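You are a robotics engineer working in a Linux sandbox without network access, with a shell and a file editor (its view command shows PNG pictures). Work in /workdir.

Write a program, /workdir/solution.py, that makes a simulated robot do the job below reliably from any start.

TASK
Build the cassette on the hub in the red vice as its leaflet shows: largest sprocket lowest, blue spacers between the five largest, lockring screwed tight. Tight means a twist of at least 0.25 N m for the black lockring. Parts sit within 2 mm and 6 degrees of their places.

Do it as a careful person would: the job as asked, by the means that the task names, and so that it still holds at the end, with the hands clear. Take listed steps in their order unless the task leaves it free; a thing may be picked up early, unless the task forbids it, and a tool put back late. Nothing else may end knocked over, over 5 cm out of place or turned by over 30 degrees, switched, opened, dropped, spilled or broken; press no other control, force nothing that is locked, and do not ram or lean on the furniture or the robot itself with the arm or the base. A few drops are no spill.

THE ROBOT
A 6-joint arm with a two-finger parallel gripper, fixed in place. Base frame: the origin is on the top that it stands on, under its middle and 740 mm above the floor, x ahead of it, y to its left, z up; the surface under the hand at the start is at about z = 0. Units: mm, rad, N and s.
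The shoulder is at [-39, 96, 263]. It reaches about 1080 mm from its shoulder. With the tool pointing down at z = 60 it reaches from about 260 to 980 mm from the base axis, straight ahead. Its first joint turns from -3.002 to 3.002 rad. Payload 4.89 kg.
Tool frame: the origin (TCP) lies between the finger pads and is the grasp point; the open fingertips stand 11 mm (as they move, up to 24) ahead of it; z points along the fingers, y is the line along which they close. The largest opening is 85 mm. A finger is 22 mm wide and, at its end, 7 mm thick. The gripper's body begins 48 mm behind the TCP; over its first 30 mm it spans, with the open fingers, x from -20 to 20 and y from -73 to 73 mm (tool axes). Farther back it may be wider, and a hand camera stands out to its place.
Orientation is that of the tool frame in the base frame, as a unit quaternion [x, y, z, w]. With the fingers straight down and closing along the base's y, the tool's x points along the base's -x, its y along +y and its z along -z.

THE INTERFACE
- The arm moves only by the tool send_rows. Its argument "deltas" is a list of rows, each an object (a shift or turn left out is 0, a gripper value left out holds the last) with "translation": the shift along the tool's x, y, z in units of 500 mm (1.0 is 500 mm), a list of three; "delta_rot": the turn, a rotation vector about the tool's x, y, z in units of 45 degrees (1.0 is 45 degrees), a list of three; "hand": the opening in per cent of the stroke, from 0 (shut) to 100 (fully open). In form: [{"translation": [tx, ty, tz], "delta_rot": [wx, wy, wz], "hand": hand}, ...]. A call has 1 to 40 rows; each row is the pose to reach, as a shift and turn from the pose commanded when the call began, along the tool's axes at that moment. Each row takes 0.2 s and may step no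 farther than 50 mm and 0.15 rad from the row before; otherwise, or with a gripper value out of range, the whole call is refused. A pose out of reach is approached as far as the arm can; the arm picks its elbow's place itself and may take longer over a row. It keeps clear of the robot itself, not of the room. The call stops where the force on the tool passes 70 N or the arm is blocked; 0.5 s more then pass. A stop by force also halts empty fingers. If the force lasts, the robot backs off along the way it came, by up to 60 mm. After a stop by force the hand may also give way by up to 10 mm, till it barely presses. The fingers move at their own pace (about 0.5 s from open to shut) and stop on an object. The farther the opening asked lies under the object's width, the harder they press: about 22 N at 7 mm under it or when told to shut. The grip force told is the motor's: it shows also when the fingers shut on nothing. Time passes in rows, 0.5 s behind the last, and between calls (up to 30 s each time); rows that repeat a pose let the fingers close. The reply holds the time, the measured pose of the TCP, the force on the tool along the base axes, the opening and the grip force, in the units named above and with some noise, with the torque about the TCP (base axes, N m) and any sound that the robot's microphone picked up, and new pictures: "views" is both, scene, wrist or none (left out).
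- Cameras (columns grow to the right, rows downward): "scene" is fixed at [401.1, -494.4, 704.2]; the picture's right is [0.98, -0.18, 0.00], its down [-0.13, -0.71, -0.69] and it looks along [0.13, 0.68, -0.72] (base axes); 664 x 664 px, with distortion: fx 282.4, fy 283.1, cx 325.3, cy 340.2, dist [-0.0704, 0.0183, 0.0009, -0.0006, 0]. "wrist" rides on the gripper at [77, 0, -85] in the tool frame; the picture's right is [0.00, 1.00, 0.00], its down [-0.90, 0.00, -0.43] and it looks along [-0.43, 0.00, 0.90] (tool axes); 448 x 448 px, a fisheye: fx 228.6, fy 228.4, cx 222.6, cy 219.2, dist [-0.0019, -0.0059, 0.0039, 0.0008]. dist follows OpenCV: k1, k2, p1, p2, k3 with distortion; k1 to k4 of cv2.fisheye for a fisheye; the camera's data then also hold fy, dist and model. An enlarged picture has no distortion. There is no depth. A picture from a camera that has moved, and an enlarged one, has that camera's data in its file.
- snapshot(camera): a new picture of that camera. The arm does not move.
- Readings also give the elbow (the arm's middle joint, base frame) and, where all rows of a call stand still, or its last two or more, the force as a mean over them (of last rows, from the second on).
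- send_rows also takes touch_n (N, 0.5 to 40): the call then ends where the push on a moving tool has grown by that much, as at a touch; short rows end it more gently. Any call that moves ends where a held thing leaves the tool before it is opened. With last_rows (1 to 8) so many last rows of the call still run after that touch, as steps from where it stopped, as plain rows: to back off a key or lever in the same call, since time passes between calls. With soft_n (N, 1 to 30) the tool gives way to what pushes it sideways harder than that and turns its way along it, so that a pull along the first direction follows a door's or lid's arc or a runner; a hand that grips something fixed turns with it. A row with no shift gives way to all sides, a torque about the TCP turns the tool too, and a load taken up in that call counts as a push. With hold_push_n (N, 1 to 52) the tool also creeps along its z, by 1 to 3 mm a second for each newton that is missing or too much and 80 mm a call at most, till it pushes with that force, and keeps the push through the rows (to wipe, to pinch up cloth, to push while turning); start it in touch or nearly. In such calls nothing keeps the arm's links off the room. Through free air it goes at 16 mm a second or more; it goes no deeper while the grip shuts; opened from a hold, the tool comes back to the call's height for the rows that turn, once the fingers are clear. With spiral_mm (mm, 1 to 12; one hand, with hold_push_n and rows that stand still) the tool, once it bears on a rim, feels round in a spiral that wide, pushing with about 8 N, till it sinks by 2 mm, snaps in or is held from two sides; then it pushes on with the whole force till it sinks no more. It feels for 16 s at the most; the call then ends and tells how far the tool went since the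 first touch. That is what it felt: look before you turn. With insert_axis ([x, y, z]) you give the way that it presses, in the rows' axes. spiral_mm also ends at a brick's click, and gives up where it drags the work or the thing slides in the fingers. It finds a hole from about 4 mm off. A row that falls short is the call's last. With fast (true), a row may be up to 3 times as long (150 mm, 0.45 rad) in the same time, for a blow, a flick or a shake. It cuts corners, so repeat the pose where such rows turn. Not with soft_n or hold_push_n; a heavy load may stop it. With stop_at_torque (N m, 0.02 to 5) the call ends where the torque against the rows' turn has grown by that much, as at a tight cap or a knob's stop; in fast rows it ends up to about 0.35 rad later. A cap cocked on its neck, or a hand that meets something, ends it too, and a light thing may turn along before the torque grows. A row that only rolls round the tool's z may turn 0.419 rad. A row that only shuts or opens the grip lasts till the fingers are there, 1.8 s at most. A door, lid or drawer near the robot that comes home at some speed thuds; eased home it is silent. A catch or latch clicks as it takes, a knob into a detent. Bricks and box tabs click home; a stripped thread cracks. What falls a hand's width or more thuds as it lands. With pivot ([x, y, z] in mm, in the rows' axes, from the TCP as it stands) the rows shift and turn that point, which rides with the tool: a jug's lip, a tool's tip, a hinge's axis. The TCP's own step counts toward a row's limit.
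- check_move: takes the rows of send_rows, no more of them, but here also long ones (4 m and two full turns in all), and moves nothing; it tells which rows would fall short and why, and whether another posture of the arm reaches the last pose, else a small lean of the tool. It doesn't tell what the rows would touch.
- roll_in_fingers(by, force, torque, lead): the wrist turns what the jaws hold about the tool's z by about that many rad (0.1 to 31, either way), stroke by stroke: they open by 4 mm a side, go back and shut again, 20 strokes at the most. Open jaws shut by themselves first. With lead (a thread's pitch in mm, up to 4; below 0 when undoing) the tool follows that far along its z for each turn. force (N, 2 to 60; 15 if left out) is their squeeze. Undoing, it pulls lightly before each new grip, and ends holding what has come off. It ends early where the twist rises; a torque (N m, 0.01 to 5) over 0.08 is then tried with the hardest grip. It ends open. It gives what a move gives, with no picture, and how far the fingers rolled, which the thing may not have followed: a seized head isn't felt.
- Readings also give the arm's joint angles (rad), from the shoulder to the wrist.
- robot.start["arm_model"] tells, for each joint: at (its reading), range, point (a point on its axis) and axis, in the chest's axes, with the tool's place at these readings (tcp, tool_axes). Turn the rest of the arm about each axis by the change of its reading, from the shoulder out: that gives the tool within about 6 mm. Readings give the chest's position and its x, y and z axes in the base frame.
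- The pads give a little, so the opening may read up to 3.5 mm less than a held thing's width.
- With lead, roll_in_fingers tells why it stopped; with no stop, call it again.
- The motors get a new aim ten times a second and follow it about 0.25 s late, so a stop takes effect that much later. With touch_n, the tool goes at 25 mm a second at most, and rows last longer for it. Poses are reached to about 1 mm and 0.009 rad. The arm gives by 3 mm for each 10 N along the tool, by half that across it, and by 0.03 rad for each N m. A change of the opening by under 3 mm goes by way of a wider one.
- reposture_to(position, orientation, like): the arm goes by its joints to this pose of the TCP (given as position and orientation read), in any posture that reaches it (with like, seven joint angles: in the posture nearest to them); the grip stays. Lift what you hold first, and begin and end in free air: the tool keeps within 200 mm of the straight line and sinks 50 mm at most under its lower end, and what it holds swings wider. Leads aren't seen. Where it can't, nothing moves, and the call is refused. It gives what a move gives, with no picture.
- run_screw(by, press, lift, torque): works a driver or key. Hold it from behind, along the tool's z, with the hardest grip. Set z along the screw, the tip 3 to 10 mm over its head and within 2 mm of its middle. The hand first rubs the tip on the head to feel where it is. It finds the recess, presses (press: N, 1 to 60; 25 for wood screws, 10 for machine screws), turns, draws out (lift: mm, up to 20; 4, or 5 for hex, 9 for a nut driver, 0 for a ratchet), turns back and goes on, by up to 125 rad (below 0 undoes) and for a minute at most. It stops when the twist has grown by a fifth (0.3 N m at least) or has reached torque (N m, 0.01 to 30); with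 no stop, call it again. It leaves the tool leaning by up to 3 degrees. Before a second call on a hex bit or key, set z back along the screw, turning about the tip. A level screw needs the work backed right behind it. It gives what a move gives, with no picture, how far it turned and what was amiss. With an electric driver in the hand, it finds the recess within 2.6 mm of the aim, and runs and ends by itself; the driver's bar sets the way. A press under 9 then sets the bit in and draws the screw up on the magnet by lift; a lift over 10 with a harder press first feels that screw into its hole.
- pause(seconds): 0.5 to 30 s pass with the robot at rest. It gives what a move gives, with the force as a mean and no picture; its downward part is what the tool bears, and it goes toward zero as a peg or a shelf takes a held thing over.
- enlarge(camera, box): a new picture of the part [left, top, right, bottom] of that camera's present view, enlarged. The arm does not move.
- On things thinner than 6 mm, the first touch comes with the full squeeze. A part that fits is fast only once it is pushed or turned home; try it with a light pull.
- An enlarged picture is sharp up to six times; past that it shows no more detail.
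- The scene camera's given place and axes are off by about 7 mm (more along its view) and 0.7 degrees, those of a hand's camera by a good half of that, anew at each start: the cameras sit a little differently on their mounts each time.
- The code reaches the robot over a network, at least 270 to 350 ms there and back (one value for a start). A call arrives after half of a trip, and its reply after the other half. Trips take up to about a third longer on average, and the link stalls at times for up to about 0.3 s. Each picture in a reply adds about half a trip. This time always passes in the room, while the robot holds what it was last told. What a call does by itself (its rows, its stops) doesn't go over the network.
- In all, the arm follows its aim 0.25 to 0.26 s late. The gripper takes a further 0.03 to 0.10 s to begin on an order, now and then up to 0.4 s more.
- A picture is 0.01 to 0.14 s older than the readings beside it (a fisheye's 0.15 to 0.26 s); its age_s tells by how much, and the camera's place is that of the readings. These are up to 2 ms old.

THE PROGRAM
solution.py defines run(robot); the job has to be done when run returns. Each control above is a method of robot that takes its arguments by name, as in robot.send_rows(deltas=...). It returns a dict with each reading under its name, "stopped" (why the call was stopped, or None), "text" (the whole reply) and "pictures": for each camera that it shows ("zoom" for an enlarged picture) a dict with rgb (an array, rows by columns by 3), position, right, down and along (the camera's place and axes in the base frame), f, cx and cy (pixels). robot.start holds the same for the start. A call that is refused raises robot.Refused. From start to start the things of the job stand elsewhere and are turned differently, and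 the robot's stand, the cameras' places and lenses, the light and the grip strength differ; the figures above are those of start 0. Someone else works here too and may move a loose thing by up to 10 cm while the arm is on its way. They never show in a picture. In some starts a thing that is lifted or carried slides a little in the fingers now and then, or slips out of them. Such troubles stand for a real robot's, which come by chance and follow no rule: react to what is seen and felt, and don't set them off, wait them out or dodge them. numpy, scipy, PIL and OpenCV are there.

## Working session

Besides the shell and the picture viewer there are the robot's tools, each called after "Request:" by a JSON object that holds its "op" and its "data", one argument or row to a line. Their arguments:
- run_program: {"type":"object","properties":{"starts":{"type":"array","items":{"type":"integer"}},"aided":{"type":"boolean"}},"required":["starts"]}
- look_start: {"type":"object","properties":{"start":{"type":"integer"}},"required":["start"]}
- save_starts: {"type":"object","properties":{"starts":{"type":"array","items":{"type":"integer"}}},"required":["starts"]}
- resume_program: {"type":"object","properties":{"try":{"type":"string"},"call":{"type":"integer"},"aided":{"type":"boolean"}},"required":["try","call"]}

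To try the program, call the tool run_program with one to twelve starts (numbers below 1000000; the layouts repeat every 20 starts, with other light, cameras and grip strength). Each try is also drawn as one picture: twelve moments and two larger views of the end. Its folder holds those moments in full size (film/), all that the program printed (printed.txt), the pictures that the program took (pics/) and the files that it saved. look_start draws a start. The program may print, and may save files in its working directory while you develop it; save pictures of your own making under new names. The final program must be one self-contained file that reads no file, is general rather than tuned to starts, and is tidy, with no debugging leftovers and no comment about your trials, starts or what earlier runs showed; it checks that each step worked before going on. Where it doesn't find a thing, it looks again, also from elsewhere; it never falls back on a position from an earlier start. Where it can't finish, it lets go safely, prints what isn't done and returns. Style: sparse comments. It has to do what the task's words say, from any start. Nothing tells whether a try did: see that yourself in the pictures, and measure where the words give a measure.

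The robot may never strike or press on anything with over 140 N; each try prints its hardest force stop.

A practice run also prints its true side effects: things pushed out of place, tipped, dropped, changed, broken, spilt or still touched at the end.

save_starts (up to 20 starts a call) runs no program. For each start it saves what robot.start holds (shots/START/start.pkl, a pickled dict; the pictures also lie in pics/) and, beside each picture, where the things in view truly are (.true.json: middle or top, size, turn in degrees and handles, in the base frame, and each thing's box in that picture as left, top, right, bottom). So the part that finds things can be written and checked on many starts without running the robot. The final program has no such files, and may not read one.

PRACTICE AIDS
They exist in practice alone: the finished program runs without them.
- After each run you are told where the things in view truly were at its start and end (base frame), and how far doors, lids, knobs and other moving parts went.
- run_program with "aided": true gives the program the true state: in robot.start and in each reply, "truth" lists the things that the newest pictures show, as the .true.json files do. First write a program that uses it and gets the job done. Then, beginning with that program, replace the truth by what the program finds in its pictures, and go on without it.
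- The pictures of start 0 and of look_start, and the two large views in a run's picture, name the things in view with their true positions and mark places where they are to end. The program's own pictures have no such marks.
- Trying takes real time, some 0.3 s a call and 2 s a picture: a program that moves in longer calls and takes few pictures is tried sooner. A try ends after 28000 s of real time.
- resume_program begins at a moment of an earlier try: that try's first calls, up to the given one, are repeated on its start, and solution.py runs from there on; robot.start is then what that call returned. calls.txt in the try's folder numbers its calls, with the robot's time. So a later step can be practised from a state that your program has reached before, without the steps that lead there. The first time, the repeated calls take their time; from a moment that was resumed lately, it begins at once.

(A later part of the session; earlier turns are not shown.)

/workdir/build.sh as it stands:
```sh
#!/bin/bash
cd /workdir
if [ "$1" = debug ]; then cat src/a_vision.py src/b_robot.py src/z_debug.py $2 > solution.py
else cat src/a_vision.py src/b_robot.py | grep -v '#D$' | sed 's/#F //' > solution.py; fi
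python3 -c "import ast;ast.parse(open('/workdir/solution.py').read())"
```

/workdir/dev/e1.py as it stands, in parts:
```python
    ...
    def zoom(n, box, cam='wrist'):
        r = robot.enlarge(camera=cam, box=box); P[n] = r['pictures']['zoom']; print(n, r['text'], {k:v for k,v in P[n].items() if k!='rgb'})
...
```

Request:
{"op": "run_program", "data": {
  "starts": [5000,5001,5002,5003,5004,5005,5008,5009,5010,5011]
}}

```text
start 5000: the program ran to its end; ended at 250 s after 121 calls; force stops 0; side effects: none; picture: runs/052_start5000/film.png
truly, at the start (base frame, mm): eighteen-tooth sprocket middle [395.0, 68.0, 15.0], turned -13.0 degrees; sprocket spacer middle [788.0, 269.0, 15.0], turned -3.0 degrees; seventeen-tooth sprocket middle [419.0, 170.0, 15.0], turned -13.0 degrees; sprocket spacer middle [865.0, 119.0, 15.0], turned -3.0 degrees; sixteen-tooth sprocket middle [443.0, 271.0, 15.0], turned -13.0 degrees; sprocket spacer middle [869.0, 194.0, 15.0], turned -3.0 degrees; fifteen-tooth sprocket middle [492.0, 45.0, 15.0], turned -13.0 degrees; sprocket spacer middle [873.0, 269.0, 15.0], turned -3.0 degrees; fourteen-tooth sprocket middle [517.0, 147.0, 15.0], turned -13.0 degrees; thirteen-tooth sprocket middle [540.0, 248.0, 16.0], turned -13.0 degrees; twelve-tooth sprocket middle [781.0, 134.0, 16.0], turned -3.0 degrees; black lockring middle [754.0, 386.0, 7.0], turned 18.0 degrees; sprocket rest middle [468.0, 159.0, 7.0], turned -13.0 degrees
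truly, at the end (base frame, mm): eighteen-tooth sprocket middle [395.0, 68.0, 15.0], turned -13.0 degrees; sprocket spacer middle [787.0, 268.0, 16.0], turned 18.0 degrees; seventeen-tooth sprocket middle [419.0, 170.0, 15.0], turned -13.0 degrees; sprocket spacer middle [866.0, 119.0, 15.0], turned -22.0 degrees; sixteen-tooth sprocket middle [443.0, 271.0, 15.0], turned -13.0 degrees; sprocket spacer middle [869.0, 194.0, 15.0], turned -19.0 degrees; fifteen-tooth sprocket middle [492.0, 45.0, 15.0], turned -13.0 degrees; sprocket spacer middle [873.0, 269.0, 15.0], turned -3.0 degrees; fourteen-tooth sprocket middle [517.0, 147.0, 15.0], turned -13.0 degrees; thirteen-tooth sprocket middle [540.0, 248.0, 16.0], turned -13.0 degrees; twelve-tooth sprocket middle [781.0, 134.0, 16.0], turned -3.0 degrees; black lockring middle [754.0, 386.0, 7.0], turned 18.0 degrees; spacer rest middle [826.0, 197.0, 7.0], turned -3.0 degrees; valve core box middle [984.0, 173.0, 12.0], turned -5.0 degrees; puncture kit middle [989.0, 73.0, 11.0], turned 86.0 degrees; rim tape box middle [1069.0, 188.0, 12.0], turned 4.0 degrees
The cassette is built and its lockring is tight.

start 5001: the program ran to its end; ended at 243 s after 121 calls; force stops 0; side effects: none; picture: runs/052_start5001/film.png
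truly, at the start (base frame, mm): eighteen-tooth sprocket middle [204.0, 382.0, 15.0], turned 44.0 degrees; sprocket spacer middle [371.0, 753.0, 15.0], turned 46.0 degrees; seventeen-tooth sprocket middle [132.0, 458.0, 15.0], turned 44.0 degrees; sprocket spacer middle [534.0, 713.0, 15.0], turned 46.0 degrees; sixteen-tooth sprocket middle [61.0, 533.0, 15.0], turned 44.0 degrees; sprocket spacer middle [480.0, 766.0, 15.0], turned 46.0 degrees; fifteen-tooth sprocket middle [277.0, 451.0, 15.0], turned 44.0 degrees; sprocket spacer middle [426.0, 818.0, 15.0], turned 46.0 degrees; fourteen-tooth sprocket middle [204.0, 527.0, 15.0], turned 44.0 degrees; thirteen-tooth sprocket middle [133.0, 602.0, 16.0], turned 44.0 degrees; twelve-tooth sprocket middle [468.0, 659.0, 16.0], turned 46.0 degrees; black lockring middle [274.0, 748.0, 7.0], turned 42.0 degrees; gear ring middle [15.0, 380.0, 15.0], turned 45.0 degrees; sprocket rest middle [168.0, 493.0, 7.0], turned 44.0 degrees; ball ring middle [-48.0, 444.0, 8.0], turned 45.0 degrees; planet cage middle [79.0, 317.0, 14.0], turned 45.0 degrees
truly, at the end (base frame, mm): eighteen-tooth sprocket middle [204.0, 382.0, 15.0], turned 44.0 degrees; sprocket spacer middle [371.0, 753.0, 15.0], turned 46.0 degrees; seventeen-tooth sprocket middle [132.0, 458.0, 15.0], turned 44.0 degrees; sprocket spacer middle [534.0, 714.0, 15.0], turned 46.0 degrees; sixteen-tooth sprocket middle [61.0, 533.0, 15.0], turned 44.0 degrees; sprocket spacer middle [481.0, 766.0, 15.0], turned 45.0 degrees; fifteen-tooth sprocket middle [277.0, 451.0, 15.0], turned 44.0 degrees; sprocket spacer middle [426.0, 818.0, 15.0], turned 46.0 degrees; fourteen-tooth sprocket middle [204.0, 527.0, 15.0], turned 44.0 degrees; thirteen-tooth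 sprocket middle [133.0, 602.0, 16.0], turned 44.0 degrees; twelve-tooth sprocket middle [468.0, 659.0, 16.0], turned 46.0 degrees; black lockring middle [274.0, 748.0, 7.0], turned 42.0 degrees; spacer rest middle [451.0, 735.0, 7.0], turned 46.0 degrees; valve core box middle [574.0, 819.0, 12.0], turned 40.0 degrees; leaflet middle [123.0, 870.0, 133.0], turned 48.0 degrees; puncture kit middle [648.0, 752.0, 11.0], turned 131.0 degrees
The cassette is built and its lockring is tight.

start 5002: the program ran to its end; ended at 225 s after 120 calls; force stops 0; side effects: none; picture: runs/052_start5002/film.png
truly, at the start (base frame, mm): eighteen-tooth sprocket middle [249.0, 405.0, 15.0], turned 45.0 degrees; sprocket spacer middle [383.0, 676.0, 15.0], turned 18.0 degrees; seventeen-tooth sprocket middle [174.0, 479.0, 15.0], turned 45.0 degrees; sprocket spacer middle [509.0, 565.0, 15.0], turned 18.0 degrees; sixteen-tooth sprocket middle [101.0, 551.0, 15.0], turned 45.0 degrees; sprocket spacer middle [486.0, 636.0, 15.0], turned 18.0 degrees; fifteen-tooth sprocket middle [319.0, 476.0, 15.0], turned 45.0 degrees; sprocket spacer middle [462.0, 707.0, 15.0], turned 18.0 degrees; fourteen-tooth sprocket middle [245.0, 550.0, 15.0], turned 45.0 degrees; thirteen-tooth sprocket middle [171.0, 622.0, 16.0], turned 45.0 degrees; twelve-tooth sprocket middle [425.0, 547.0, 16.0], turned 18.0 degrees; black lockring middle [324.0, 764.0, 7.0], turned 107.0 degrees; ball ring middle [-49.0, 444.0, 8.0], turned 45.0 degrees; gear ring middle [15.0, 380.0, 15.0], turned 45.0 degrees
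truly, at the end (base frame, mm): eighteen-tooth sprocket middle [249.0, 405.0, 15.0], turned 45.0 degrees; sprocket spacer middle [382.0, 675.0, 15.0], turned 17.0 degrees; seventeen-tooth sprocket middle [174.0, 479.0, 15.0], turned 45.0 degrees; sprocket spacer middle [509.0, 564.0, 15.0], turned 19.0 degrees; sixteen-tooth sprocket middle [101.0, 551.0, 15.0], turned 45.0 degrees; sprocket spacer middle [486.0, 636.0, 15.0], turned 19.0 degrees; fifteen-tooth sprocket middle [319.0, 476.0, 15.0], turned 45.0 degrees; sprocket spacer middle [462.0, 707.0, 15.0], turned 18.0 degrees; fourteen-tooth sprocket middle [245.0, 550.0, 15.0], turned 45.0 degrees; thirteen-tooth sprocket middle [171.0, 622.0, 16.0], turned 45.0 degrees; twelve-tooth sprocket middle [425.0, 547.0, 16.0], turned 18.0 degrees; black lockring middle [324.0, 764.0, 7.0], turned 107.0 degrees; spacer rest middle [445.0, 623.0, 7.0], turned 18.0 degrees; puncture kit middle [648.0, 751.0, 11.0], turned 131.0 degrees; valve core box middle [574.0, 819.0, 12.0], turned 40.0 degrees; chain box middle [729.0, 656.0, 14.0], turned 138.0 degrees
The cassette is built and its lockring is tight.

start 5003: the program ran to its end; ended at 246 s after 120 calls; force stops 0; side effects: none; picture: runs/052_start5003/film.png
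truly, at the start (base frame, mm): eighteen-tooth sprocket middle [380.0, 107.0, 15.0], turned -1.0 degrees; sprocket spacer middle [742.0, 321.0, 16.0], turned 8.0 degrees; seventeen-tooth sprocket middle [381.0, 212.0, 15.0], turned -1.0 degrees; sprocket spacer middle [847.0, 190.0, 16.0], turned 8.0 degrees; sixteen-tooth sprocket middle [383.0, 315.0, 15.0], turned -1.0 degrees; sprocket spacer middle [836.0, 264.0, 16.0], turned 8.0 degrees; fifteen-tooth sprocket middle [480.0, 106.0, 15.0], turned -1.0 degrees; sprocket spacer middle [825.0, 338.0, 16.0], turned 8.0 degrees; fourteen-tooth sprocket middle [481.0, 211.0, 15.0], turned -1.0 degrees; thirteen-tooth sprocket middle [483.0, 314.0, 16.0], turned -1.0 degrees; twelve-tooth sprocket middle [761.0, 187.0, 16.0], turned 8.0 degrees; black lockring middle [659.0, 393.0, 7.0], turned 27.0 degrees; sprocket rest middle [431.0, 211.0, 7.0], turned -1.0 degrees; planet cage middle [230.0, 218.0, 14.0], turned 0.0 degrees; gear ring middle [230.0, 308.0, 15.0], turned 0.0 degrees
truly, at the end (base frame, mm): eighteen-tooth sprocket middle [380.0, 107.0, 15.0], turned -1.0 degrees; sprocket spacer middle [741.0, 321.0, 16.0], turned 29.0 degrees; seventeen-tooth sprocket middle [381.0, 212.0, 15.0], turned -1.0 degrees; sprocket spacer middle [848.0, 190.0, 16.0], turned 8.0 degrees; sixteen-tooth sprocket middle [383.0, 315.0, 15.0], turned -1.0 degrees; sprocket spacer middle [835.0, 263.0, 16.0], turned 6.0 degrees; fifteen-tooth sprocket middle [480.0, 106.0, 15.0], turned -1.0 degrees; sprocket spacer middle [825.0, 338.0, 16.0], turned 8.0 degrees; fourteen-tooth sprocket middle [481.0, 211.0, 15.0], turned -1.0 degrees; thirteen-tooth sprocket middle [483.0, 314.0, 16.0], turned -1.0 degrees; twelve-tooth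 sprocket middle [761.0, 187.0, 16.0], turned 8.0 degrees; black lockring middle [659.0, 393.0, 7.0], turned 27.0 degrees; spacer rest middle [794.0, 258.0, 7.0], turned 8.0 degrees; valve core box middle [935.0, 223.0, 12.0], turned -5.0 degrees; puncture kit middle [940.0, 123.0, 11.0], turned 86.0 degrees; rim tape box middle [1020.0, 238.0, 12.0], turned 4.0 degrees
The cassette is built and its lockring is tight.

start 5004: the program ran to its end; ended at 210 s after 114 calls; force stops 0; side effects: none; picture: runs/052_start5004/film.png
truly, at the start (base frame, mm): eighteen-tooth sprocket middle [319.0, 404.0, 15.0], turned 67.0 degrees; sprocket spacer middle [382.0, 719.0, 15.0], turned 23.0 degrees; seventeen-tooth sprocket middle [222.0, 445.0, 15.0], turned 67.0 degrees; sprocket spacer middle [517.0, 618.0, 15.0], turned 23.0 degrees; sixteen-tooth sprocket middle [127.0, 485.0, 15.0], turned 67.0 degrees; sprocket spacer middle [488.0, 687.0, 15.0], turned 23.0 degrees; fifteen-tooth sprocket middle [358.0, 496.0, 15.0], turned 67.0 degrees; sprocket spacer middle [459.0, 756.0, 15.0], turned 23.0 degrees; fourteen-tooth sprocket middle [261.0, 537.0, 15.0], turned 67.0 degrees; thirteen-tooth sprocket middle [166.0, 577.0, 16.0], turned 67.0 degrees; twelve-tooth sprocket middle [435.0, 594.0, 16.0], turned 23.0 degrees; black lockring middle [316.0, 822.0, 7.0], turned -50.0 degrees; sprocket rest middle [242.0, 491.0, 7.0], turned 67.0 degrees; planet cage middle [79.0, 317.0, 14.0], turned 45.0 degrees; gear ring middle [15.0, 380.0, 15.0], turned 45.0 degrees
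truly, at the end (base frame, mm): eighteen-tooth sprocket middle [319.0, 404.0, 15.0], turned 67.0 degrees; sprocket spacer middle [338.0, 685.0, 2.0], turned 84.0 degrees; seventeen-tooth sprocket middle [222.0, 445.0, 15.0], turned 67.0 degrees; sprocket spacer middle [517.0, 617.0, 15.0], turned 28.0 degrees; sixteen-tooth sprocket middle [127.0, 485.0, 15.0], turned 67.0 degrees; sprocket spacer middle [487.0, 686.0, 15.0], turned 23.0 degrees; fifteen-tooth sprocket middle [358.0, 496.0, 15.0], turned 67.0 degrees; sprocket spacer middle [459.0, 756.0, 15.0], turned 23.0 degrees; fourteen-tooth sprocket middle [261.0, 537.0, 15.0], turned 67.0 degrees; thirteen-tooth sprocket middle [166.0, 577.0, 16.0], turned 67.0 degrees; twelve-tooth sprocket middle [435.0, 594.0, 16.0], turned 23.0 degrees; black lockring middle [316.0, 822.0, 7.0], turned -50.0 degrees; sprocket rest middle [242.0, 491.0, 7.0], turned 67.0 degrees; spacer rest middle [449.0, 671.0, 7.0], turned 23.0 degrees; leaflet middle [47.0, 817.0, 133.0], turned 44.0 degrees; gear ring middle [15.0, 380.0, 15.0], turned 45.0 degrees
The cassette is built and its lockring is tight.

start 5005: the program ran to its end; ended at 219 s after 121 calls; force stops 0; side effects: none; picture: runs/052_start5005/film.png
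truly, at the start (base frame, mm): eighteen-tooth sprocket middle [338.0, 154.0, 15.0], turned -2.0 degrees; sprocket spacer middle [727.0, 274.0, 15.0], turned -35.0 degrees; seventeen-tooth sprocket middle [342.0, 259.0, 15.0], turned -2.0 degrees; sprocket spacer middle [714.0, 106.0, 15.0], turned -35.0 degrees; sixteen-tooth sprocket middle [345.0, 362.0, 15.0], turned -2.0 degrees; sprocket spacer middle [757.0, 168.0, 15.0], turned -35.0 degrees; fifteen-tooth sprocket middle [438.0, 151.0, 15.0], turned -2.0 degrees; sprocket spacer middle [800.0, 229.0, 15.0], turned -35.0 degrees; fourteen-tooth sprocket middle [441.0, 256.0, 15.0], turned -2.0 degrees; thirteen-tooth sprocket middle [445.0, 359.0, 16.0], turned -2.0 degrees; twelve-tooth sprocket middle [650.0, 163.0, 16.0], turned -35.0 degrees; black lockring middle [685.0, 399.0, 7.0], turned 33.0 degrees; sprocket rest middle [391.0, 258.0, 7.0], turned -2.0 degrees; leaflet middle [521.0, 547.0, 133.0], turned 0.0 degrees; gear ring middle [180.0, 258.0, 15.0], turned 0.0 degrees; planet cage middle [180.0, 168.0, 14.0], turned 0.0 degrees
truly, at the end (base frame, mm): eighteen-tooth sprocket middle [338.0, 154.0, 15.0], turned -2.0 degrees; sprocket spacer middle [727.0, 274.0, 15.0], turned -59.0 degrees; seventeen-tooth sprocket middle [342.0, 259.0, 15.0], turned -2.0 degrees; sprocket spacer middle [714.0, 106.0, 15.0], turned -55.0 degrees; sixteen-tooth sprocket middle [345.0, 362.0, 15.0], turned -2.0 degrees; sprocket spacer middle [757.0, 167.0, 15.0], turned -47.0 degrees; fifteen-tooth sprocket middle [438.0, 151.0, 15.0], turned -2.0 degrees; sprocket spacer middle [800.0, 229.0, 15.0], turned -35.0 degrees; fourteen-tooth sprocket middle [441.0, 256.0, 15.0], turned -2.0 degrees; thirteen-tooth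 sprocket middle [445.0, 359.0, 16.0], turned -2.0 degrees; twelve-tooth sprocket middle [650.0, 163.0, 16.0], turned -35.0 degrees; black lockring middle [685.0, 399.0, 7.0], turned 33.0 degrees; spacer rest middle [722.0, 192.0, 7.0], turned -35.0 degrees; puncture kit middle [890.0, 73.0, 11.0], turned 86.0 degrees; valve core box middle [885.0, 173.0, 12.0], turned -5.0 degrees; chain box middle [880.0, -52.0, 14.0], turned 93.0 degrees
The cassette is built and its lockring is tight.

start 5008: the program ran to its end; ended at 240 s after 122 calls; force stops 0; side effects: none; picture: runs/052_start5008/film.png
truly, at the start (base frame, mm): eighteen-tooth sprocket middle [431.0, 27.0, 15.0], turned 27.0 degrees; sprocket spacer middle [746.0, 269.0, 16.0], turned -16.0 degrees; seventeen-tooth sprocket middle [383.0, 120.0, 15.0], turned 27.0 degrees; sprocket spacer middle [789.0, 107.0, 16.0], turned -16.0 degrees; sixteen-tooth sprocket middle [336.0, 212.0, 15.0], turned 27.0 degrees; sprocket spacer middle [809.0, 179.0, 16.0], turned -16.0 degrees; fifteen-tooth sprocket middle [520.0, 72.0, 15.0], turned 27.0 degrees; sprocket spacer middle [829.0, 251.0, 16.0], turned -16.0 degrees; fourteen-tooth sprocket middle [472.0, 166.0, 15.0], turned 27.0 degrees; thirteen-tooth sprocket middle [425.0, 258.0, 16.0], turned 27.0 degrees; twelve-tooth sprocket middle [710.0, 139.0, 16.0], turned -16.0 degrees; black lockring middle [717.0, 359.0, 7.0], turned 15.0 degrees; sprocket rest middle [427.0, 143.0, 7.0], turned 27.0 degrees
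truly, at the end (base frame, mm): eighteen-tooth sprocket middle [431.0, 27.0, 15.0], turned 27.0 degrees; sprocket spacer middle [746.0, 269.0, 16.0], turned -16.0 degrees; seventeen-tooth sprocket middle [383.0, 120.0, 15.0], turned 27.0 degrees; sprocket spacer middle [789.0, 107.0, 16.0], turned -16.0 degrees; sixteen-tooth sprocket middle [336.0, 212.0, 15.0], turned 27.0 degrees; sprocket spacer middle [810.0, 179.0, 16.0], turned -16.0 degrees; fifteen-tooth sprocket middle [520.0, 72.0, 15.0], turned 27.0 degrees; sprocket spacer middle [829.0, 252.0, 16.0], turned -16.0 degrees; fourteen-tooth sprocket middle [472.0, 166.0, 15.0], turned 27.0 degrees; thirteen-tooth sprocket middle [425.0, 258.0, 16.0], turned 27.0 degrees; twelve-tooth sprocket middle [710.0, 139.0, 16.0], turned -16.0 degrees; black lockring middle [717.0, 359.0, 7.0], turned 15.0 degrees; spacer rest middle [768.0, 190.0, 7.0], turned -16.0 degrees; valve core box middle [934.0, 173.0, 12.0], turned -5.0 degrees; rim tape box middle [1019.0, 188.0, 12.0], turned 4.0 degrees; puncture kit middle [939.0, 73.0, 11.0], turned 86.0 degrees
The cassette is built and its lockring is tight.

start 5009: the program ran to its end; ended at 263 s after 122 calls; force stops 0; side effects: none; picture: runs/052_start5009/film.png
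truly, at the start (base frame, mm): eighteen-tooth sprocket middle [278.0, 225.0, 15.0], turned -23.0 degrees; sprocket spacer middle [670.0, 267.0, 15.0], turned 9.0 degrees; seventeen-tooth sprocket middle [319.0, 322.0, 15.0], turned -23.0 degrees; sprocket spacer middle [776.0, 137.0, 15.0], turned 9.0 degrees; sixteen-tooth sprocket middle [359.0, 417.0, 15.0], turned -23.0 degrees; sprocket spacer middle [764.0, 211.0, 15.0], turned 9.0 degrees; fifteen-tooth sprocket middle [370.0, 186.0, 15.0], turned -23.0 degrees; sprocket spacer middle [753.0, 285.0, 15.0], turned 9.0 degrees; fourteen-tooth sprocket middle [411.0, 283.0, 15.0], turned -23.0 degrees; thirteen-tooth sprocket middle [451.0, 377.0, 16.0], turned -23.0 degrees; twelve-tooth sprocket middle [690.0, 134.0, 16.0], turned 9.0 degrees; black lockring middle [688.0, 447.0, 7.0], turned 16.0 degrees; sprocket rest middle [365.0, 302.0, 7.0], turned -23.0 degrees; leaflet middle [635.0, 601.0, 133.0], turned -1.0 degrees; spacer rest middle [722.0, 204.0, 7.0], turned 9.0 degrees
truly, at the end (base frame, mm): eighteen-tooth sprocket middle [278.0, 225.0, 15.0], turned -23.0 degrees; sprocket spacer middle [670.0, 267.0, 15.0], turned 9.0 degrees; seventeen-tooth sprocket middle [319.0, 322.0, 15.0], turned -23.0 degrees; sprocket spacer middle [775.0, 136.0, 15.0], turned 9.0 degrees; sixteen-tooth sprocket middle [359.0, 417.0, 15.0], turned -23.0 degrees; sprocket spacer middle [764.0, 211.0, 15.0], turned 9.0 degrees; fifteen-tooth sprocket middle [370.0, 186.0, 15.0], turned -23.0 degrees; sprocket spacer middle [754.0, 285.0, 15.0], turned 9.0 degrees; fourteen-tooth sprocket middle [411.0, 283.0, 15.0], turned -23.0 degrees; thirteen-tooth sprocket middle [451.0, 377.0, 16.0], turned -23.0 degrees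; twelve-tooth sprocket middle [690.0, 134.0, 16.0], turned 9.0 degrees; black lockring middle [688.0, 447.0, 7.0], turned 16.0 degrees; spacer rest middle [722.0, 205.0, 7.0], turned 9.0 degrees; valve core box middle [885.0, 223.0, 12.0], turned -5.0 degrees; puncture kit middle [890.0, 123.0, 11.0], turned 86.0 degrees; rim tape box middle [970.0, 238.0, 12.0], turned 4.0 degrees
The cassette is built and its lockring is tight.

start 5010: the program ran to its end; ended at 260 s after 123 calls; force stops 0; side effects: none; picture: runs/052_start5010/film.png
truly, at the start (base frame, mm): eighteen-tooth sprocket middle [392.0, 112.0, 15.0], turned -16.0 degrees; sprocket spacer middle [789.0, 275.0, 15.0], turned 9.0 degrees; seventeen-tooth sprocket middle [421.0, 213.0, 15.0], turned -16.0 degrees; sprocket spacer middle [896.0, 146.0, 15.0], turned 9.0 degrees; sixteen-tooth sprocket middle [449.0, 312.0, 15.0], turned -16.0 degrees; sprocket spacer middle [884.0, 220.0, 15.0], turned 9.0 degrees; fifteen-tooth sprocket middle [488.0, 84.0, 15.0], turned -16.0 degrees; sprocket spacer middle [873.0, 294.0, 15.0], turned 9.0 degrees; fourteen-tooth sprocket middle [517.0, 185.0, 15.0], turned -16.0 degrees; thirteen-tooth sprocket middle [545.0, 285.0, 16.0], turned -16.0 degrees; twelve-tooth sprocket middle [811.0, 142.0, 16.0], turned 9.0 degrees; black lockring middle [772.0, 368.0, 7.0], turned -14.0 degrees; ball ring middle [280.0, 348.0, 8.0], turned 0.0 degrees; gear ring middle [280.0, 258.0, 15.0], turned 0.0 degrees; large ball cage middle [185.0, 383.0, 3.0], turned 0.0 degrees; sliding clutch middle [185.0, 308.0, 4.0], turned 0.0 degrees
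truly, at the end (base frame, mm): eighteen-tooth sprocket middle [392.0, 112.0, 15.0], turned -16.0 degrees; sprocket spacer middle [789.0, 275.0, 15.0], turned 9.0 degrees; seventeen-tooth sprocket middle [421.0, 213.0, 15.0], turned -16.0 degrees; sprocket spacer middle [896.0, 145.0, 16.0], turned 19.0 degrees; sixteen-tooth sprocket middle [449.0, 312.0, 15.0], turned -16.0 degrees; sprocket spacer middle [884.0, 220.0, 15.0], turned 6.0 degrees; fifteen-tooth sprocket middle [488.0, 84.0, 15.0], turned -16.0 degrees; sprocket spacer middle [874.0, 293.0, 15.0], turned 11.0 degrees; fourteen-tooth sprocket middle [517.0, 185.0, 15.0], turned -16.0 degrees; thirteen-tooth sprocket middle [545.0, 285.0, 16.0], turned -16.0 degrees; twelve-tooth sprocket middle [811.0, 142.0, 16.0], turned 9.0 degrees; black lockring middle [772.0, 368.0, 7.0], turned -14.0 degrees; spacer rest middle [843.0, 213.0, 7.0], turned 9.0 degrees; valve core box middle [985.0, 173.0, 12.0], turned -5.0 degrees; rim tape box middle [1070.0, 188.0, 12.0], turned 4.0 degrees; puncture kit middle [990.0, 73.0, 11.0], turned 86.0 degrees
The cassette is built and its lockring is tight.

start 5011: the program ran to its end; ended at 237 s after 120 calls; force stops 0; side effects: none; picture: runs/052_start5011/film.png
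truly, at the start (base frame, mm): eighteen-tooth sprocket middle [347.0, 146.0, 15.0], turned 3.0 degrees; sprocket spacer middle [779.0, 270.0, 16.0], turned -34.0 degrees; seventeen-tooth sprocket middle [342.0, 251.0, 15.0], turned 3.0 degrees; sprocket spacer middle [767.0, 102.0, 16.0], turned -34.0 degrees; sixteen-tooth sprocket middle [336.0, 354.0, 15.0], turned 3.0 degrees; sprocket spacer middle [809.0, 164.0, 16.0], turned -34.0 degrees; fifteen-tooth sprocket middle [447.0, 152.0, 15.0], turned 3.0 degrees; sprocket spacer middle [852.0, 226.0, 16.0], turned -34.0 degrees; fourteen-tooth sprocket middle [441.0, 257.0, 15.0], turned 3.0 degrees; thirteen-tooth sprocket middle [436.0, 360.0, 16.0], turned 3.0 degrees; twelve-tooth sprocket middle [702.0, 158.0, 16.0], turned -34.0 degrees; black lockring middle [672.0, 383.0, 7.0], turned 162.0 degrees
truly, at the end (base frame, mm): eighteen-tooth sprocket middle [347.0, 146.0, 15.0], turned 3.0 degrees; sprocket spacer middle [777.0, 270.0, 16.0], turned -25.0 degrees; seventeen-tooth sprocket middle [342.0, 251.0, 15.0], turned 3.0 degrees; sprocket spacer middle [767.0, 102.0, 16.0], turned -51.0 degrees; sixteen-tooth sprocket middle [336.0, 354.0, 15.0], turned 3.0 degrees; sprocket spacer middle [809.0, 164.0, 16.0], turned -53.0 degrees; fifteen-tooth sprocket middle [447.0, 152.0, 15.0], turned 3.0 degrees; sprocket spacer middle [852.0, 226.0, 16.0], turned -34.0 degrees; fourteen-tooth sprocket middle [441.0, 257.0, 15.0], turned 3.0 degrees; thirteen-tooth sprocket middle [436.0, 360.0, 16.0], turned 3.0 degrees; twelve-tooth sprocket middle [702.0, 158.0, 16.0], turned -34.0 degrees; black lockring middle [672.0, 383.0, 7.0], turned 162.0 degrees; spacer rest middle [774.0, 188.0, 7.0], turned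 -34.0 degrees; puncture kit middle [939.0, 73.0, 11.0], turned 86.0 degrees; valve core box middle [934.0, 173.0, 12.0], turned -5.0 degrees; chain box middle [929.0, -52.0, 14.0], turned 93.0 degrees
The cassette is built and its lockring is tight.
```

```bash
cd /workdir && cp tmp/clean_049.py solution.py; for d in runs/052_start*; do echo $d; grep RESULT $d/log.txt | cut -c1-220; done; grep "in hand" runs/052_start5000/log.txt | cut -c1-150
```

```text
runs/052_start5000
RESULT 0 [864. 119.  18.] t 120.2 [0.6, 'g42.0', 'g42.0', 2.2, 'g40.0', 'g40.0', 0.1, 'g40.0', 'g40.0', 0.0, 'g40.0', 'g40.0', 0.0, 'g40.0', 'g40.0'] [pic 20]
RESULT 1 [787. 268.  18.] t 181.7 [1.2, 'g42.1', 'g42.1', 0.0, 'g42.1', 'g42.1', 0.1, 'g42.1', 'g42.1', 0.0, 'g42.1', 'g40.2', 2.6, 'g40.2', 'g40.2'] [pic 27]
RESULT 2 [869. 194.  18.] t 245.2 [0.5, 'g42.0', 'g42.0', 0.0, 'g42.0', 'g42.0', 0.0, 'g42.0', 'g40.2', 3.2, 'g40.2', 'g40.2', 0.0, 'g40.2', 'g40.2']
runs/052_start5001
RESULT 0 [534. 713.  19.] t 117.3 [1.2, 'g41.6', 'g41.6', 0.1, 'g41.6', 'g41.6', 0.1, 'g41.6', 'g41.6', 0.1, 'g41.6', 'g41.6', 0.1, 'g41.6', 'g41.6']
RESULT 1 [480. 765.  18.] t 176.5 [1.4, 'g40.3', 'g40.3', 0.0, 'g40.3', 'g40.3', 0.1, 'g40.3', 'g40.3', 0.0, 'g40.3', 'g40.3', 0.0, 'g40.3', 'g40.3'] [pic 27]
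RESULT 2 [371. 753.  19.] t 238.5 [1.2, 'g41.8', 'g41.8', 0.3, 'g41.8', 'g41.8', 0.1, 'g41.8', 'g41.8', 0.0, 'g41.8', 'g41.8', 0.0, 'g41.8', 'g41.8']
runs/052_start5002
RESULT 0 [383. 675.  19.] t 106.4 [0.5, 'g40.1', 'g40.1', 0.1, 'g40.1', 'g40.1', 0.3, 'g40.1', 'g40.1', 0.2, 'g40.1', 'g40.1', 0.0, 'g40.1', 'g40.1']
RESULT 1 [509. 565.  18.] t 165.9 [0.4, 'g41.2', 'g41.2', 0.2, 'g41.2', 'g41.2', 0.8, 'g41.2', 'g41.2', 0.1, 'g41.2', 'g41.2', 0.1, 'g41.2', 'g41.2']
RESULT 2 [486. 636.  19.] t 219.8 [0.7, 'g42.0', 'g42.0', 0.0, 'g42.0', 'g42.0', 0.1, 'g42.0', 'g42.0', 0.0, 'g42.0', 'g42.0', 0.0, 'g42.0', 'g42.0']
runs/052_start5003
RESULT 0 [847. 190.  19.] t 121.7 [1.1, 'g42.0', 'g42.0', 0.1, 'g42.0', 'g42.0', 0.0, 'g42.0', 'g42.0', 0.1, 'g42.0', 'g42.0', 0.1, 'g42.0', 'g42.0'] [pic 20]
RESULT 1 [836. 264.  18.] t 181.3 [1.2, 'g40.5', 'g40.5', 0.2, 'g40.5', 'g40.5', 0.1, 'g40.5', 'g40.5', 0.1, 'g40.5', 'g40.0', 3.0, 'g40.0', 'g40.0'] [pic 27]
RESULT 2 [741. 320.  18.] t 240.4 [0.9, 'g41.8', 'g41.8', 0.1, 'g41.8', 'g41.8', 0.3, 'g41.8', 'g41.0', 1.3, 'g41.0', 'g41.0', 0.3, 'g40.4', 'g40.4']
runs/052_start5004
RESULT 0 [517. 618.  18.] t 109.5 [0.8, 'g41.2', 'g41.2', 0.1, 'g41.2', 'g41.2', 0.4, 'g41.0', 'g41.0', 0.1, 'g41.0', 'g40.7', 0.3, 'g40.7', 'g40.7'] [pic 20]
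RESULT 1 [488. 687.  19.] t 163.2 [0.9, 'g41.3', 'g41.3', 0.2, 'g41.3', 'g41.3', 0.0, 'g41.3', 'g41.3', 0.1, 'g41.3', 'g41.3', 0.0, 'g41.3', 'g41.3']
RESULT 2 [382. 719.  18.] t 208.3 [1.0, 'g41.9', 'g41.9', 0.0, 'g41.9', 'g41.9', 0.0, 'g41.9', 'g41.9', 'EVENT 6 it slipped out gap 0.1']
runs/052_start5005
RESULT 0 [757. 167.  18.] t 109.5 [0.9, 'g41.7', 'g40.8', 2.9, 'g40.8', 'g40.8', 0.1, 'g40.8', 'g40.8', 0.1, 'g40.8', 'g40.8', 0.0, 'g40.8', 'g40.8'] [pic 20]
RESULT 1 [727. 273.  18.] t 160.1 [1.1, 'g42.1', 'g42.1', 0.0, 'g42.1', 'g42.1', 0.0, 'g42.1', 'g42.1', 3.7, 'g41.5', 'g41.3', 0.9, 'g41.3', 'g41.3'] [pic 27]
RESULT 2 [714. 106.  18.] t 214.0 [1.0, 'g41.8', 'g41.8', 0.1, 'g41.8', 'g41.8', 0.0, 'g41.8', 'g41.8', 0.1, 'g41.8', 'g40.5', 2.0, 'g40.5', 'g40.5']
runs/052_start5008
RESULT 0 [789. 106.  18.] t 118.0 [0.8, 'g42.1', 'g42.1', 0.1, 'g42.1', 'g42.1', 0.0, 'g42.1', 'g42.1', 0.0, 'g42.1', 'g42.1', 0.0, 'g42.1', 'g42.1']
RESULT 1 [809. 179.  18.] t 177.0 [0.8, 'g42.0', 'g42.0', 0.1, 'g42.0', 'g42.0', 0.0, 'g42.0', 'g42.0', 0.0, 'g42.0', 'g42.0', 0.1, 'g42.0', 'g42.0']
RESULT 2 [829. 251.  18.] t 234.6 [1.2, 'g40.0', 'g40.0', 0.0, 'g40.0', 'g40.0', 0.2, 'g40.0', 'g40.0', 0.1, 'g40.0', 'g40.0', 0.0, 'g40.0', 'g40.0']
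runs/052_start5009
RESULT 0 [775. 137.  19.] t 127.4 [0.3, 'g40.0', 'g40.0', 1.2, 'g40.0', 'g40.0', 0.2, 'g40.0', 'g40.0', 0.0, 'g40.0', 'g40.0', 0.0, 'g40.0', 'g40.0']
RESULT 1 [764. 211.  18.] t 191.7 [1.4, 'g41.8', 'g41.8', 0.1, 'g41.8', 'g41.8', 0.1, 'g41.8', 'g41.8', 0.1, 'g41.8', 'g41.8', 0.1, 'g41.8', 'g41.8']
RESULT 2 [753. 285.  19.] t 257.4 [1.1, 'g41.8', 'g41.8', 0.2, 'g41.8', 'g41.8', 0.0, 'g41.8', 'g41.8', 0.1, 'g41.8', 'g41.8', 0.2, 'g41.8', 'g41.8']
runs/052_start5010
RESULT 0 [896. 146.  18.] t 124.7 [0.9, 'g42.1', 'g42.1', 0.0, 'g42.1', 'g41.2', 1.5, 'g41.2', 'g41.2', 0.2, 'g41.2', 'g41.2', 0.1, 'g41.2', 'g41.2'] [pic 20]
RESULT 1 [884. 220.  18.] t 187.5 [0.3, 'g40.2', 'g40.2', 0.1, 'g40.2', 'g40.2', 0.2, 'g40.2', 'g40.2', 2.0, 'g40.0', 'g40.0', 0.2, 'g40.0', 'g39.4'] [pic 27]
RESULT 2 [872. 293.  18.] t 255.3 [0.6, 'g40.1', 'g40.1', 0.1, 'g40.1', 'g40.1', 0.0, 'g40.1', 'g40.1', 0.0, 'g40.1', 'g39.6', 6.3, 'g39.6', 'g39.6']
runs/052_start5011
RESULT 0 [809. 164.  19.] t 116.7 [1.5, 'g42.0', 'g39.9', 2.8, 'g39.9', 'g39.9', 0.1, 'g39.9', 'g39.9', 0.0, 'g39.9', 'g39.9', 0.1, 'g39.9', 'g39.9'] [pic 20]
RESULT 1 [778. 270.  19.] t 173.6 [1.1, 'g41.5', 'g41.5', 0.2, 'g41.5', 'g40.0', 0.5, 'g40.0', 'g40.0', 0.0, 'g40.0', 'g39.7', 4.5, 'g37.9', 'g37.9'] [pic 27]
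RESULT 2 [766. 102.  19.] t 232.1 [1.0, 'g42.1', 'g42.1', 0.1, 'g42.1', 'g42.1', 4.2, 'g39.5', 'g39.5', 0.2, 'g39.5', 'g39.5', 0.0, 'g39.5', 'g39.5']
 in hand [-0.98 -0.1  14.98] moved [-0.3  -0.1   0.52] tilt 0.6 dyaw 0.8 0.6 42.0 [pic 16]
 in hand [-1.   -0.09 12.78] moved [-0.02  0.01 -2.2 ] tilt 1.0 dyaw -0.0 0.57 40.0 [pic 17]
 in hand [-0.96 -0.09 12.71] moved [ 0.04 -0.   -0.07] tilt 0.6 dyaw -0.0 0.55 40.0 [pic 18]
 in hand [-0.98 -0.09 12.74] moved [-0.02  0.    0.04] tilt 0.9 dyaw -0.4 0.56 40.0 [pic 19]
 in hand [-0.97 -0.09 12.76] moved [0.01 0.   0.01] tilt 0.5 dyaw 0.2 0.58 40.0
 in hand [ 0.23 -0.15 15.47] moved [-0.21 -0.15  1.2 ] tilt 0.7 dyaw 0.2 0.59 42.1 [pic 23]
 in hand [ 0.23 -0.12 15.47] moved [-0.    0.02  0.01] tilt 0.9 dyaw 0.1 0.59 42.1 [pic 24]
 in hand [ 0.17 -0.16 15.6 ] moved [-0.05 -0.03  0.12] tilt 0.7 dyaw -0.4 0.58 42.1 [pic 25]
 in hand [ 0.2  -0.14 15.59] moved [ 0.03  0.02 -0.01] tilt 0.7 dyaw 0.2 0.57 42.1 [pic 26]
 in hand [ 0.39 -0.14 12.98] moved [ 0.19 -0.   -2.61] tilt 0.9 dyaw 0.4 0.57 40.2
 in hand [-0.19 -0.12 15.36] moved [-0.21 -0.12  0.42] tilt 0.7 dyaw 0.7 0.62 42.0 [pic 30]
 in hand [-0.17 -0.11 15.35] moved [ 0.02  0.01 -0.02] tilt 0.7 dyaw 0.0 0.58 42.0 [pic 31]
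 in hand [-0.18 -0.11 15.38] moved [-0.    0.01  0.03] tilt 0.4 dyaw -0.6 0.58 42.0 [pic 32]
 in hand [-0.18 -0.1  12.15] moved [-0.01  0.   -3.23] tilt 0.3 dyaw -0.5 0.58 40.2 [pic 33]
 in hand [-0.16 -0.11 12.15] moved [ 0.02 -0.   -0.  ] tilt 0.5 dyaw 0.3 0.56 40.2
```

```bash
cd /workdir; ls -d runs/*_start7; ls shots/7/pics; ls $(ls -d runs/*_start7 | tail -1)/pics | head -40; python3 - <<'E'
import glob
from PIL import Image, ImageDraw
r=sorted(glob.glob('/workdir/runs/*_start7'))[-1]
fs=sorted(glob.glob('/workdir/shots/7/pics/*.png'))[:2]+sorted(glob.glob(r+'/pics/*zoom.png'))[:4]
W=448
im=Image.new('RGB',(W*3,W*2))
for i,f in enumerate(fs):
    t=Image.open(f).convert('RGB').resize((W,W)); ImageDraw.Draw(t).text((4,4),f[9:],fill=(255,0,0)); im.paste(t,(i%3*W,i//3*W))
im.save('/workdir/tmp/a.png')
E
```

```text
runs/016_start7
000_scene.json
000_scene.png
000_scene.true.json
000_wrist.json
000_wrist.png
000_wrist.true.jsonls: cannot access 'runs/016_start7/pics': No such file or directory
```

View /workdir/tmp/a.png

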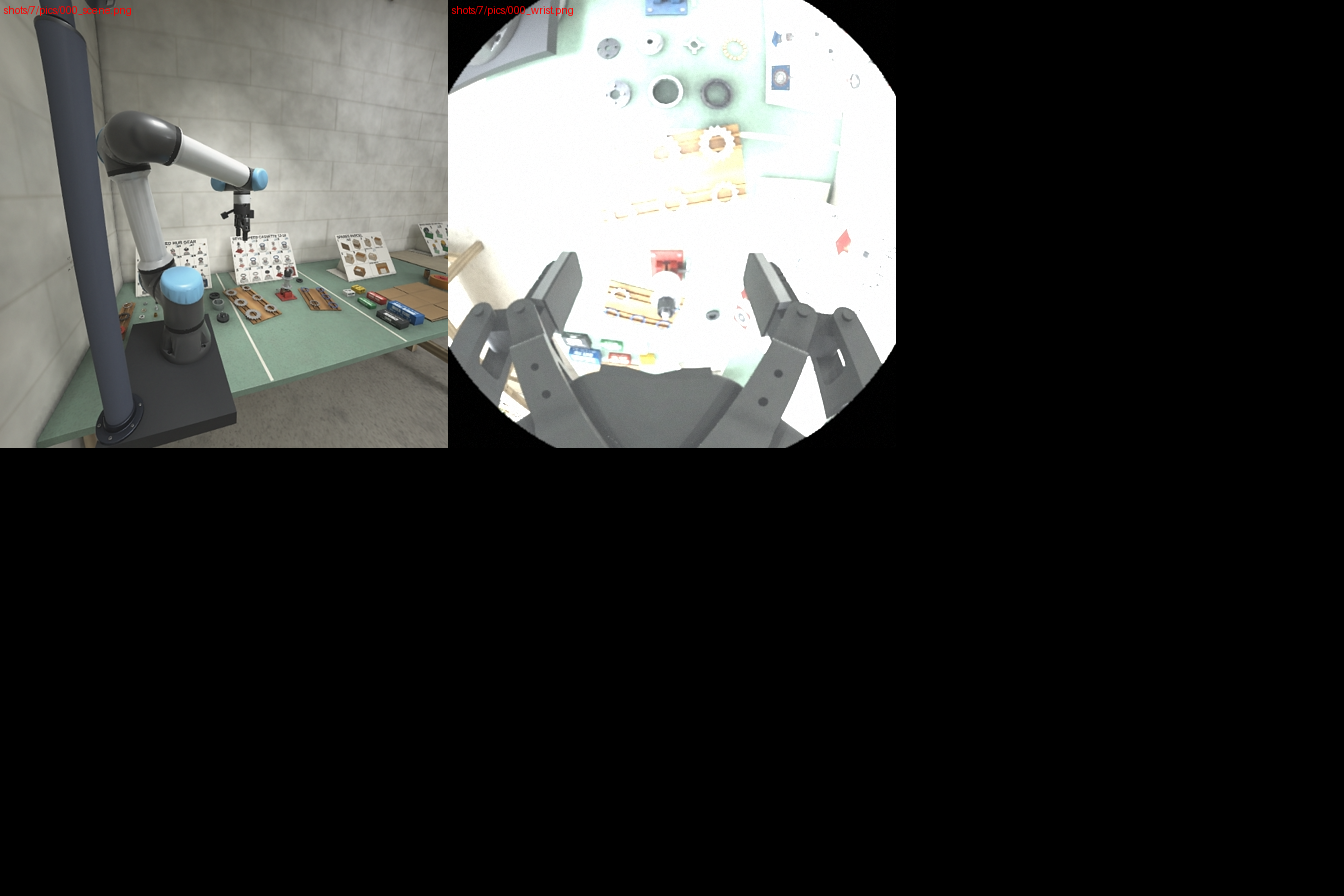

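```bash
cd /workdir && ./build.sh && cmp solution.py tmp/clean_049.py && echo "clean build in place" && grep -n "dbg(\|open(\|pickle\|#D\|#F\|mark(" solution.py; sed -n 1,16p solution.py
```

```text
clean build in place
"""Builds the seven-speed cassette on the hub in the red vice. Units: mm, rad, N."""
import math
from dataclasses import dataclass, replace

import cv2
import numpy as np
from scipy import ndimage as ndi
from scipy.optimize import least_squares
from scipy.spatial.transform import Rotation as Rot

UP = np.array([0.0, 0.0, 1.0])
DOWN = np.diag([-1.0, 1.0, -1.0])
SPLINE = math.tau / 9

# The hub, with heights from the top of its splines.
HUB_HEIGHT, SEAT, AXLE_TOP = 147.0, -29.4, 13.0
```

Request:
{"op": "run_program", "data": {
  "starts": [7]
}}

```text
start 7: the program ran to its end; ended at 18 s after 18 calls; force stops 0; side effects: none; picture: runs/053_start7/film.png
truly, at the start (base frame, mm): eighteen-tooth sprocket middle [365.0, 197.0, 15.0], turned 12.0 degrees; sprocket spacer middle [728.0, 318.0, 16.0], turned -18.0 degrees; seventeen-tooth sprocket middle [343.0, 300.0, 15.0], turned 12.0 degrees; sprocket spacer middle [763.0, 154.0, 16.0], turned -18.0 degrees; sixteen-tooth sprocket middle [322.0, 401.0, 15.0], turned 12.0 degrees; sprocket spacer middle [787.0, 225.0, 16.0], turned -18.0 degrees; fifteen-tooth sprocket middle [462.0, 217.0, 15.0], turned 12.0 degrees; sprocket spacer middle [810.0, 297.0, 16.0], turned -18.0 degrees; fourteen-tooth sprocket middle [441.0, 320.0, 15.0], turned 12.0 degrees; thirteen-tooth sprocket middle [420.0, 421.0, 16.0], turned 12.0 degrees; twelve-tooth sprocket middle [686.0, 190.0, 16.0], turned -18.0 degrees; black lockring middle [775.0, 435.0, 7.0], turned -6.0 degrees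; sprocket rest middle [392.0, 310.0, 7.0], turned 12.0 degrees; gear ring middle [230.0, 308.0, 15.0], turned 0.0 degrees; ball ring middle [230.0, 398.0, 8.0], turned 0.0 degrees; planet cage middle [230.0, 218.0, 14.0], turned 0.0 degrees
truly, at the end (base frame, mm): eighteen-tooth sprocket middle [365.0, 197.0, 15.0], turned 12.0 degrees; sprocket spacer middle [728.0, 318.0, 16.0], turned -18.0 degrees; seventeen-tooth sprocket middle [343.0, 300.0, 15.0], turned 12.0 degrees; sprocket spacer middle [763.0, 154.0, 16.0], turned -18.0 degrees; sixteen-tooth sprocket middle [322.0, 401.0, 15.0], turned 12.0 degrees; sprocket spacer middle [787.0, 225.0, 16.0], turned -18.0 degrees; fifteen-tooth sprocket middle [462.0, 217.0, 15.0], turned 12.0 degrees; sprocket spacer middle [810.0, 297.0, 16.0], turned -18.0 degrees; fourteen-tooth sprocket middle [441.0, 320.0, 15.0], turned 12.0 degrees; thirteen-tooth sprocket middle [420.0, 421.0, 16.0], turned 12.0 degrees; twelve-tooth sprocket middle [686.0, 190.0, 16.0], turned -18.0 degrees; black lockring middle [775.0, 435.0, 7.0], turned -6.0 degrees; gear ring middle [230.0, 308.0, 15.0], turned 0.0 degrees; ball ring middle [230.0, 398.0, 8.0], turned 0.0 degrees; splined driver middle [135.0, 281.0, 15.0], turned 0.0 degrees; sliding clutch middle [135.0, 358.0, 4.0], turned 0.0 degrees
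Stopped: the hub in the red vice was not found. Not fitted: 18-tooth sprocket, spacer, 17-tooth sprocket, spacer, 16-tooth sprocket, spacer, 15-tooth sprocket, spacer, 14-tooth sprocket, 13-tooth sprocket, 12-tooth sprocket, lockring
```

```bash
cd /workdir && ls runs/053_start7/pics | grep png | tr '\n' ' '; python3 - <<'E'
import glob
from PIL import Image, ImageDraw
fs=sorted(glob.glob('/workdir/runs/053_start7/pics/*.png'))[2:10]
W=400
im=Image.new('RGB',(W*4,W*2))
for i,f in enumerate(fs):
    t=Image.open(f).convert('RGB').resize((W,W)); ImageDraw.Draw(t).text((4,4),f[-14:],fill=(255,0,0)); im.paste(t,(i%4*W,i//4*W))
im.save('/workdir/tmp/a.png')
E
```

```text
000_scene.png 000_wrist.png 003_zoom.png 007_zoom.png 010_zoom.png 014_wrist.png 016_wrist.png 020_wrist.png 
```

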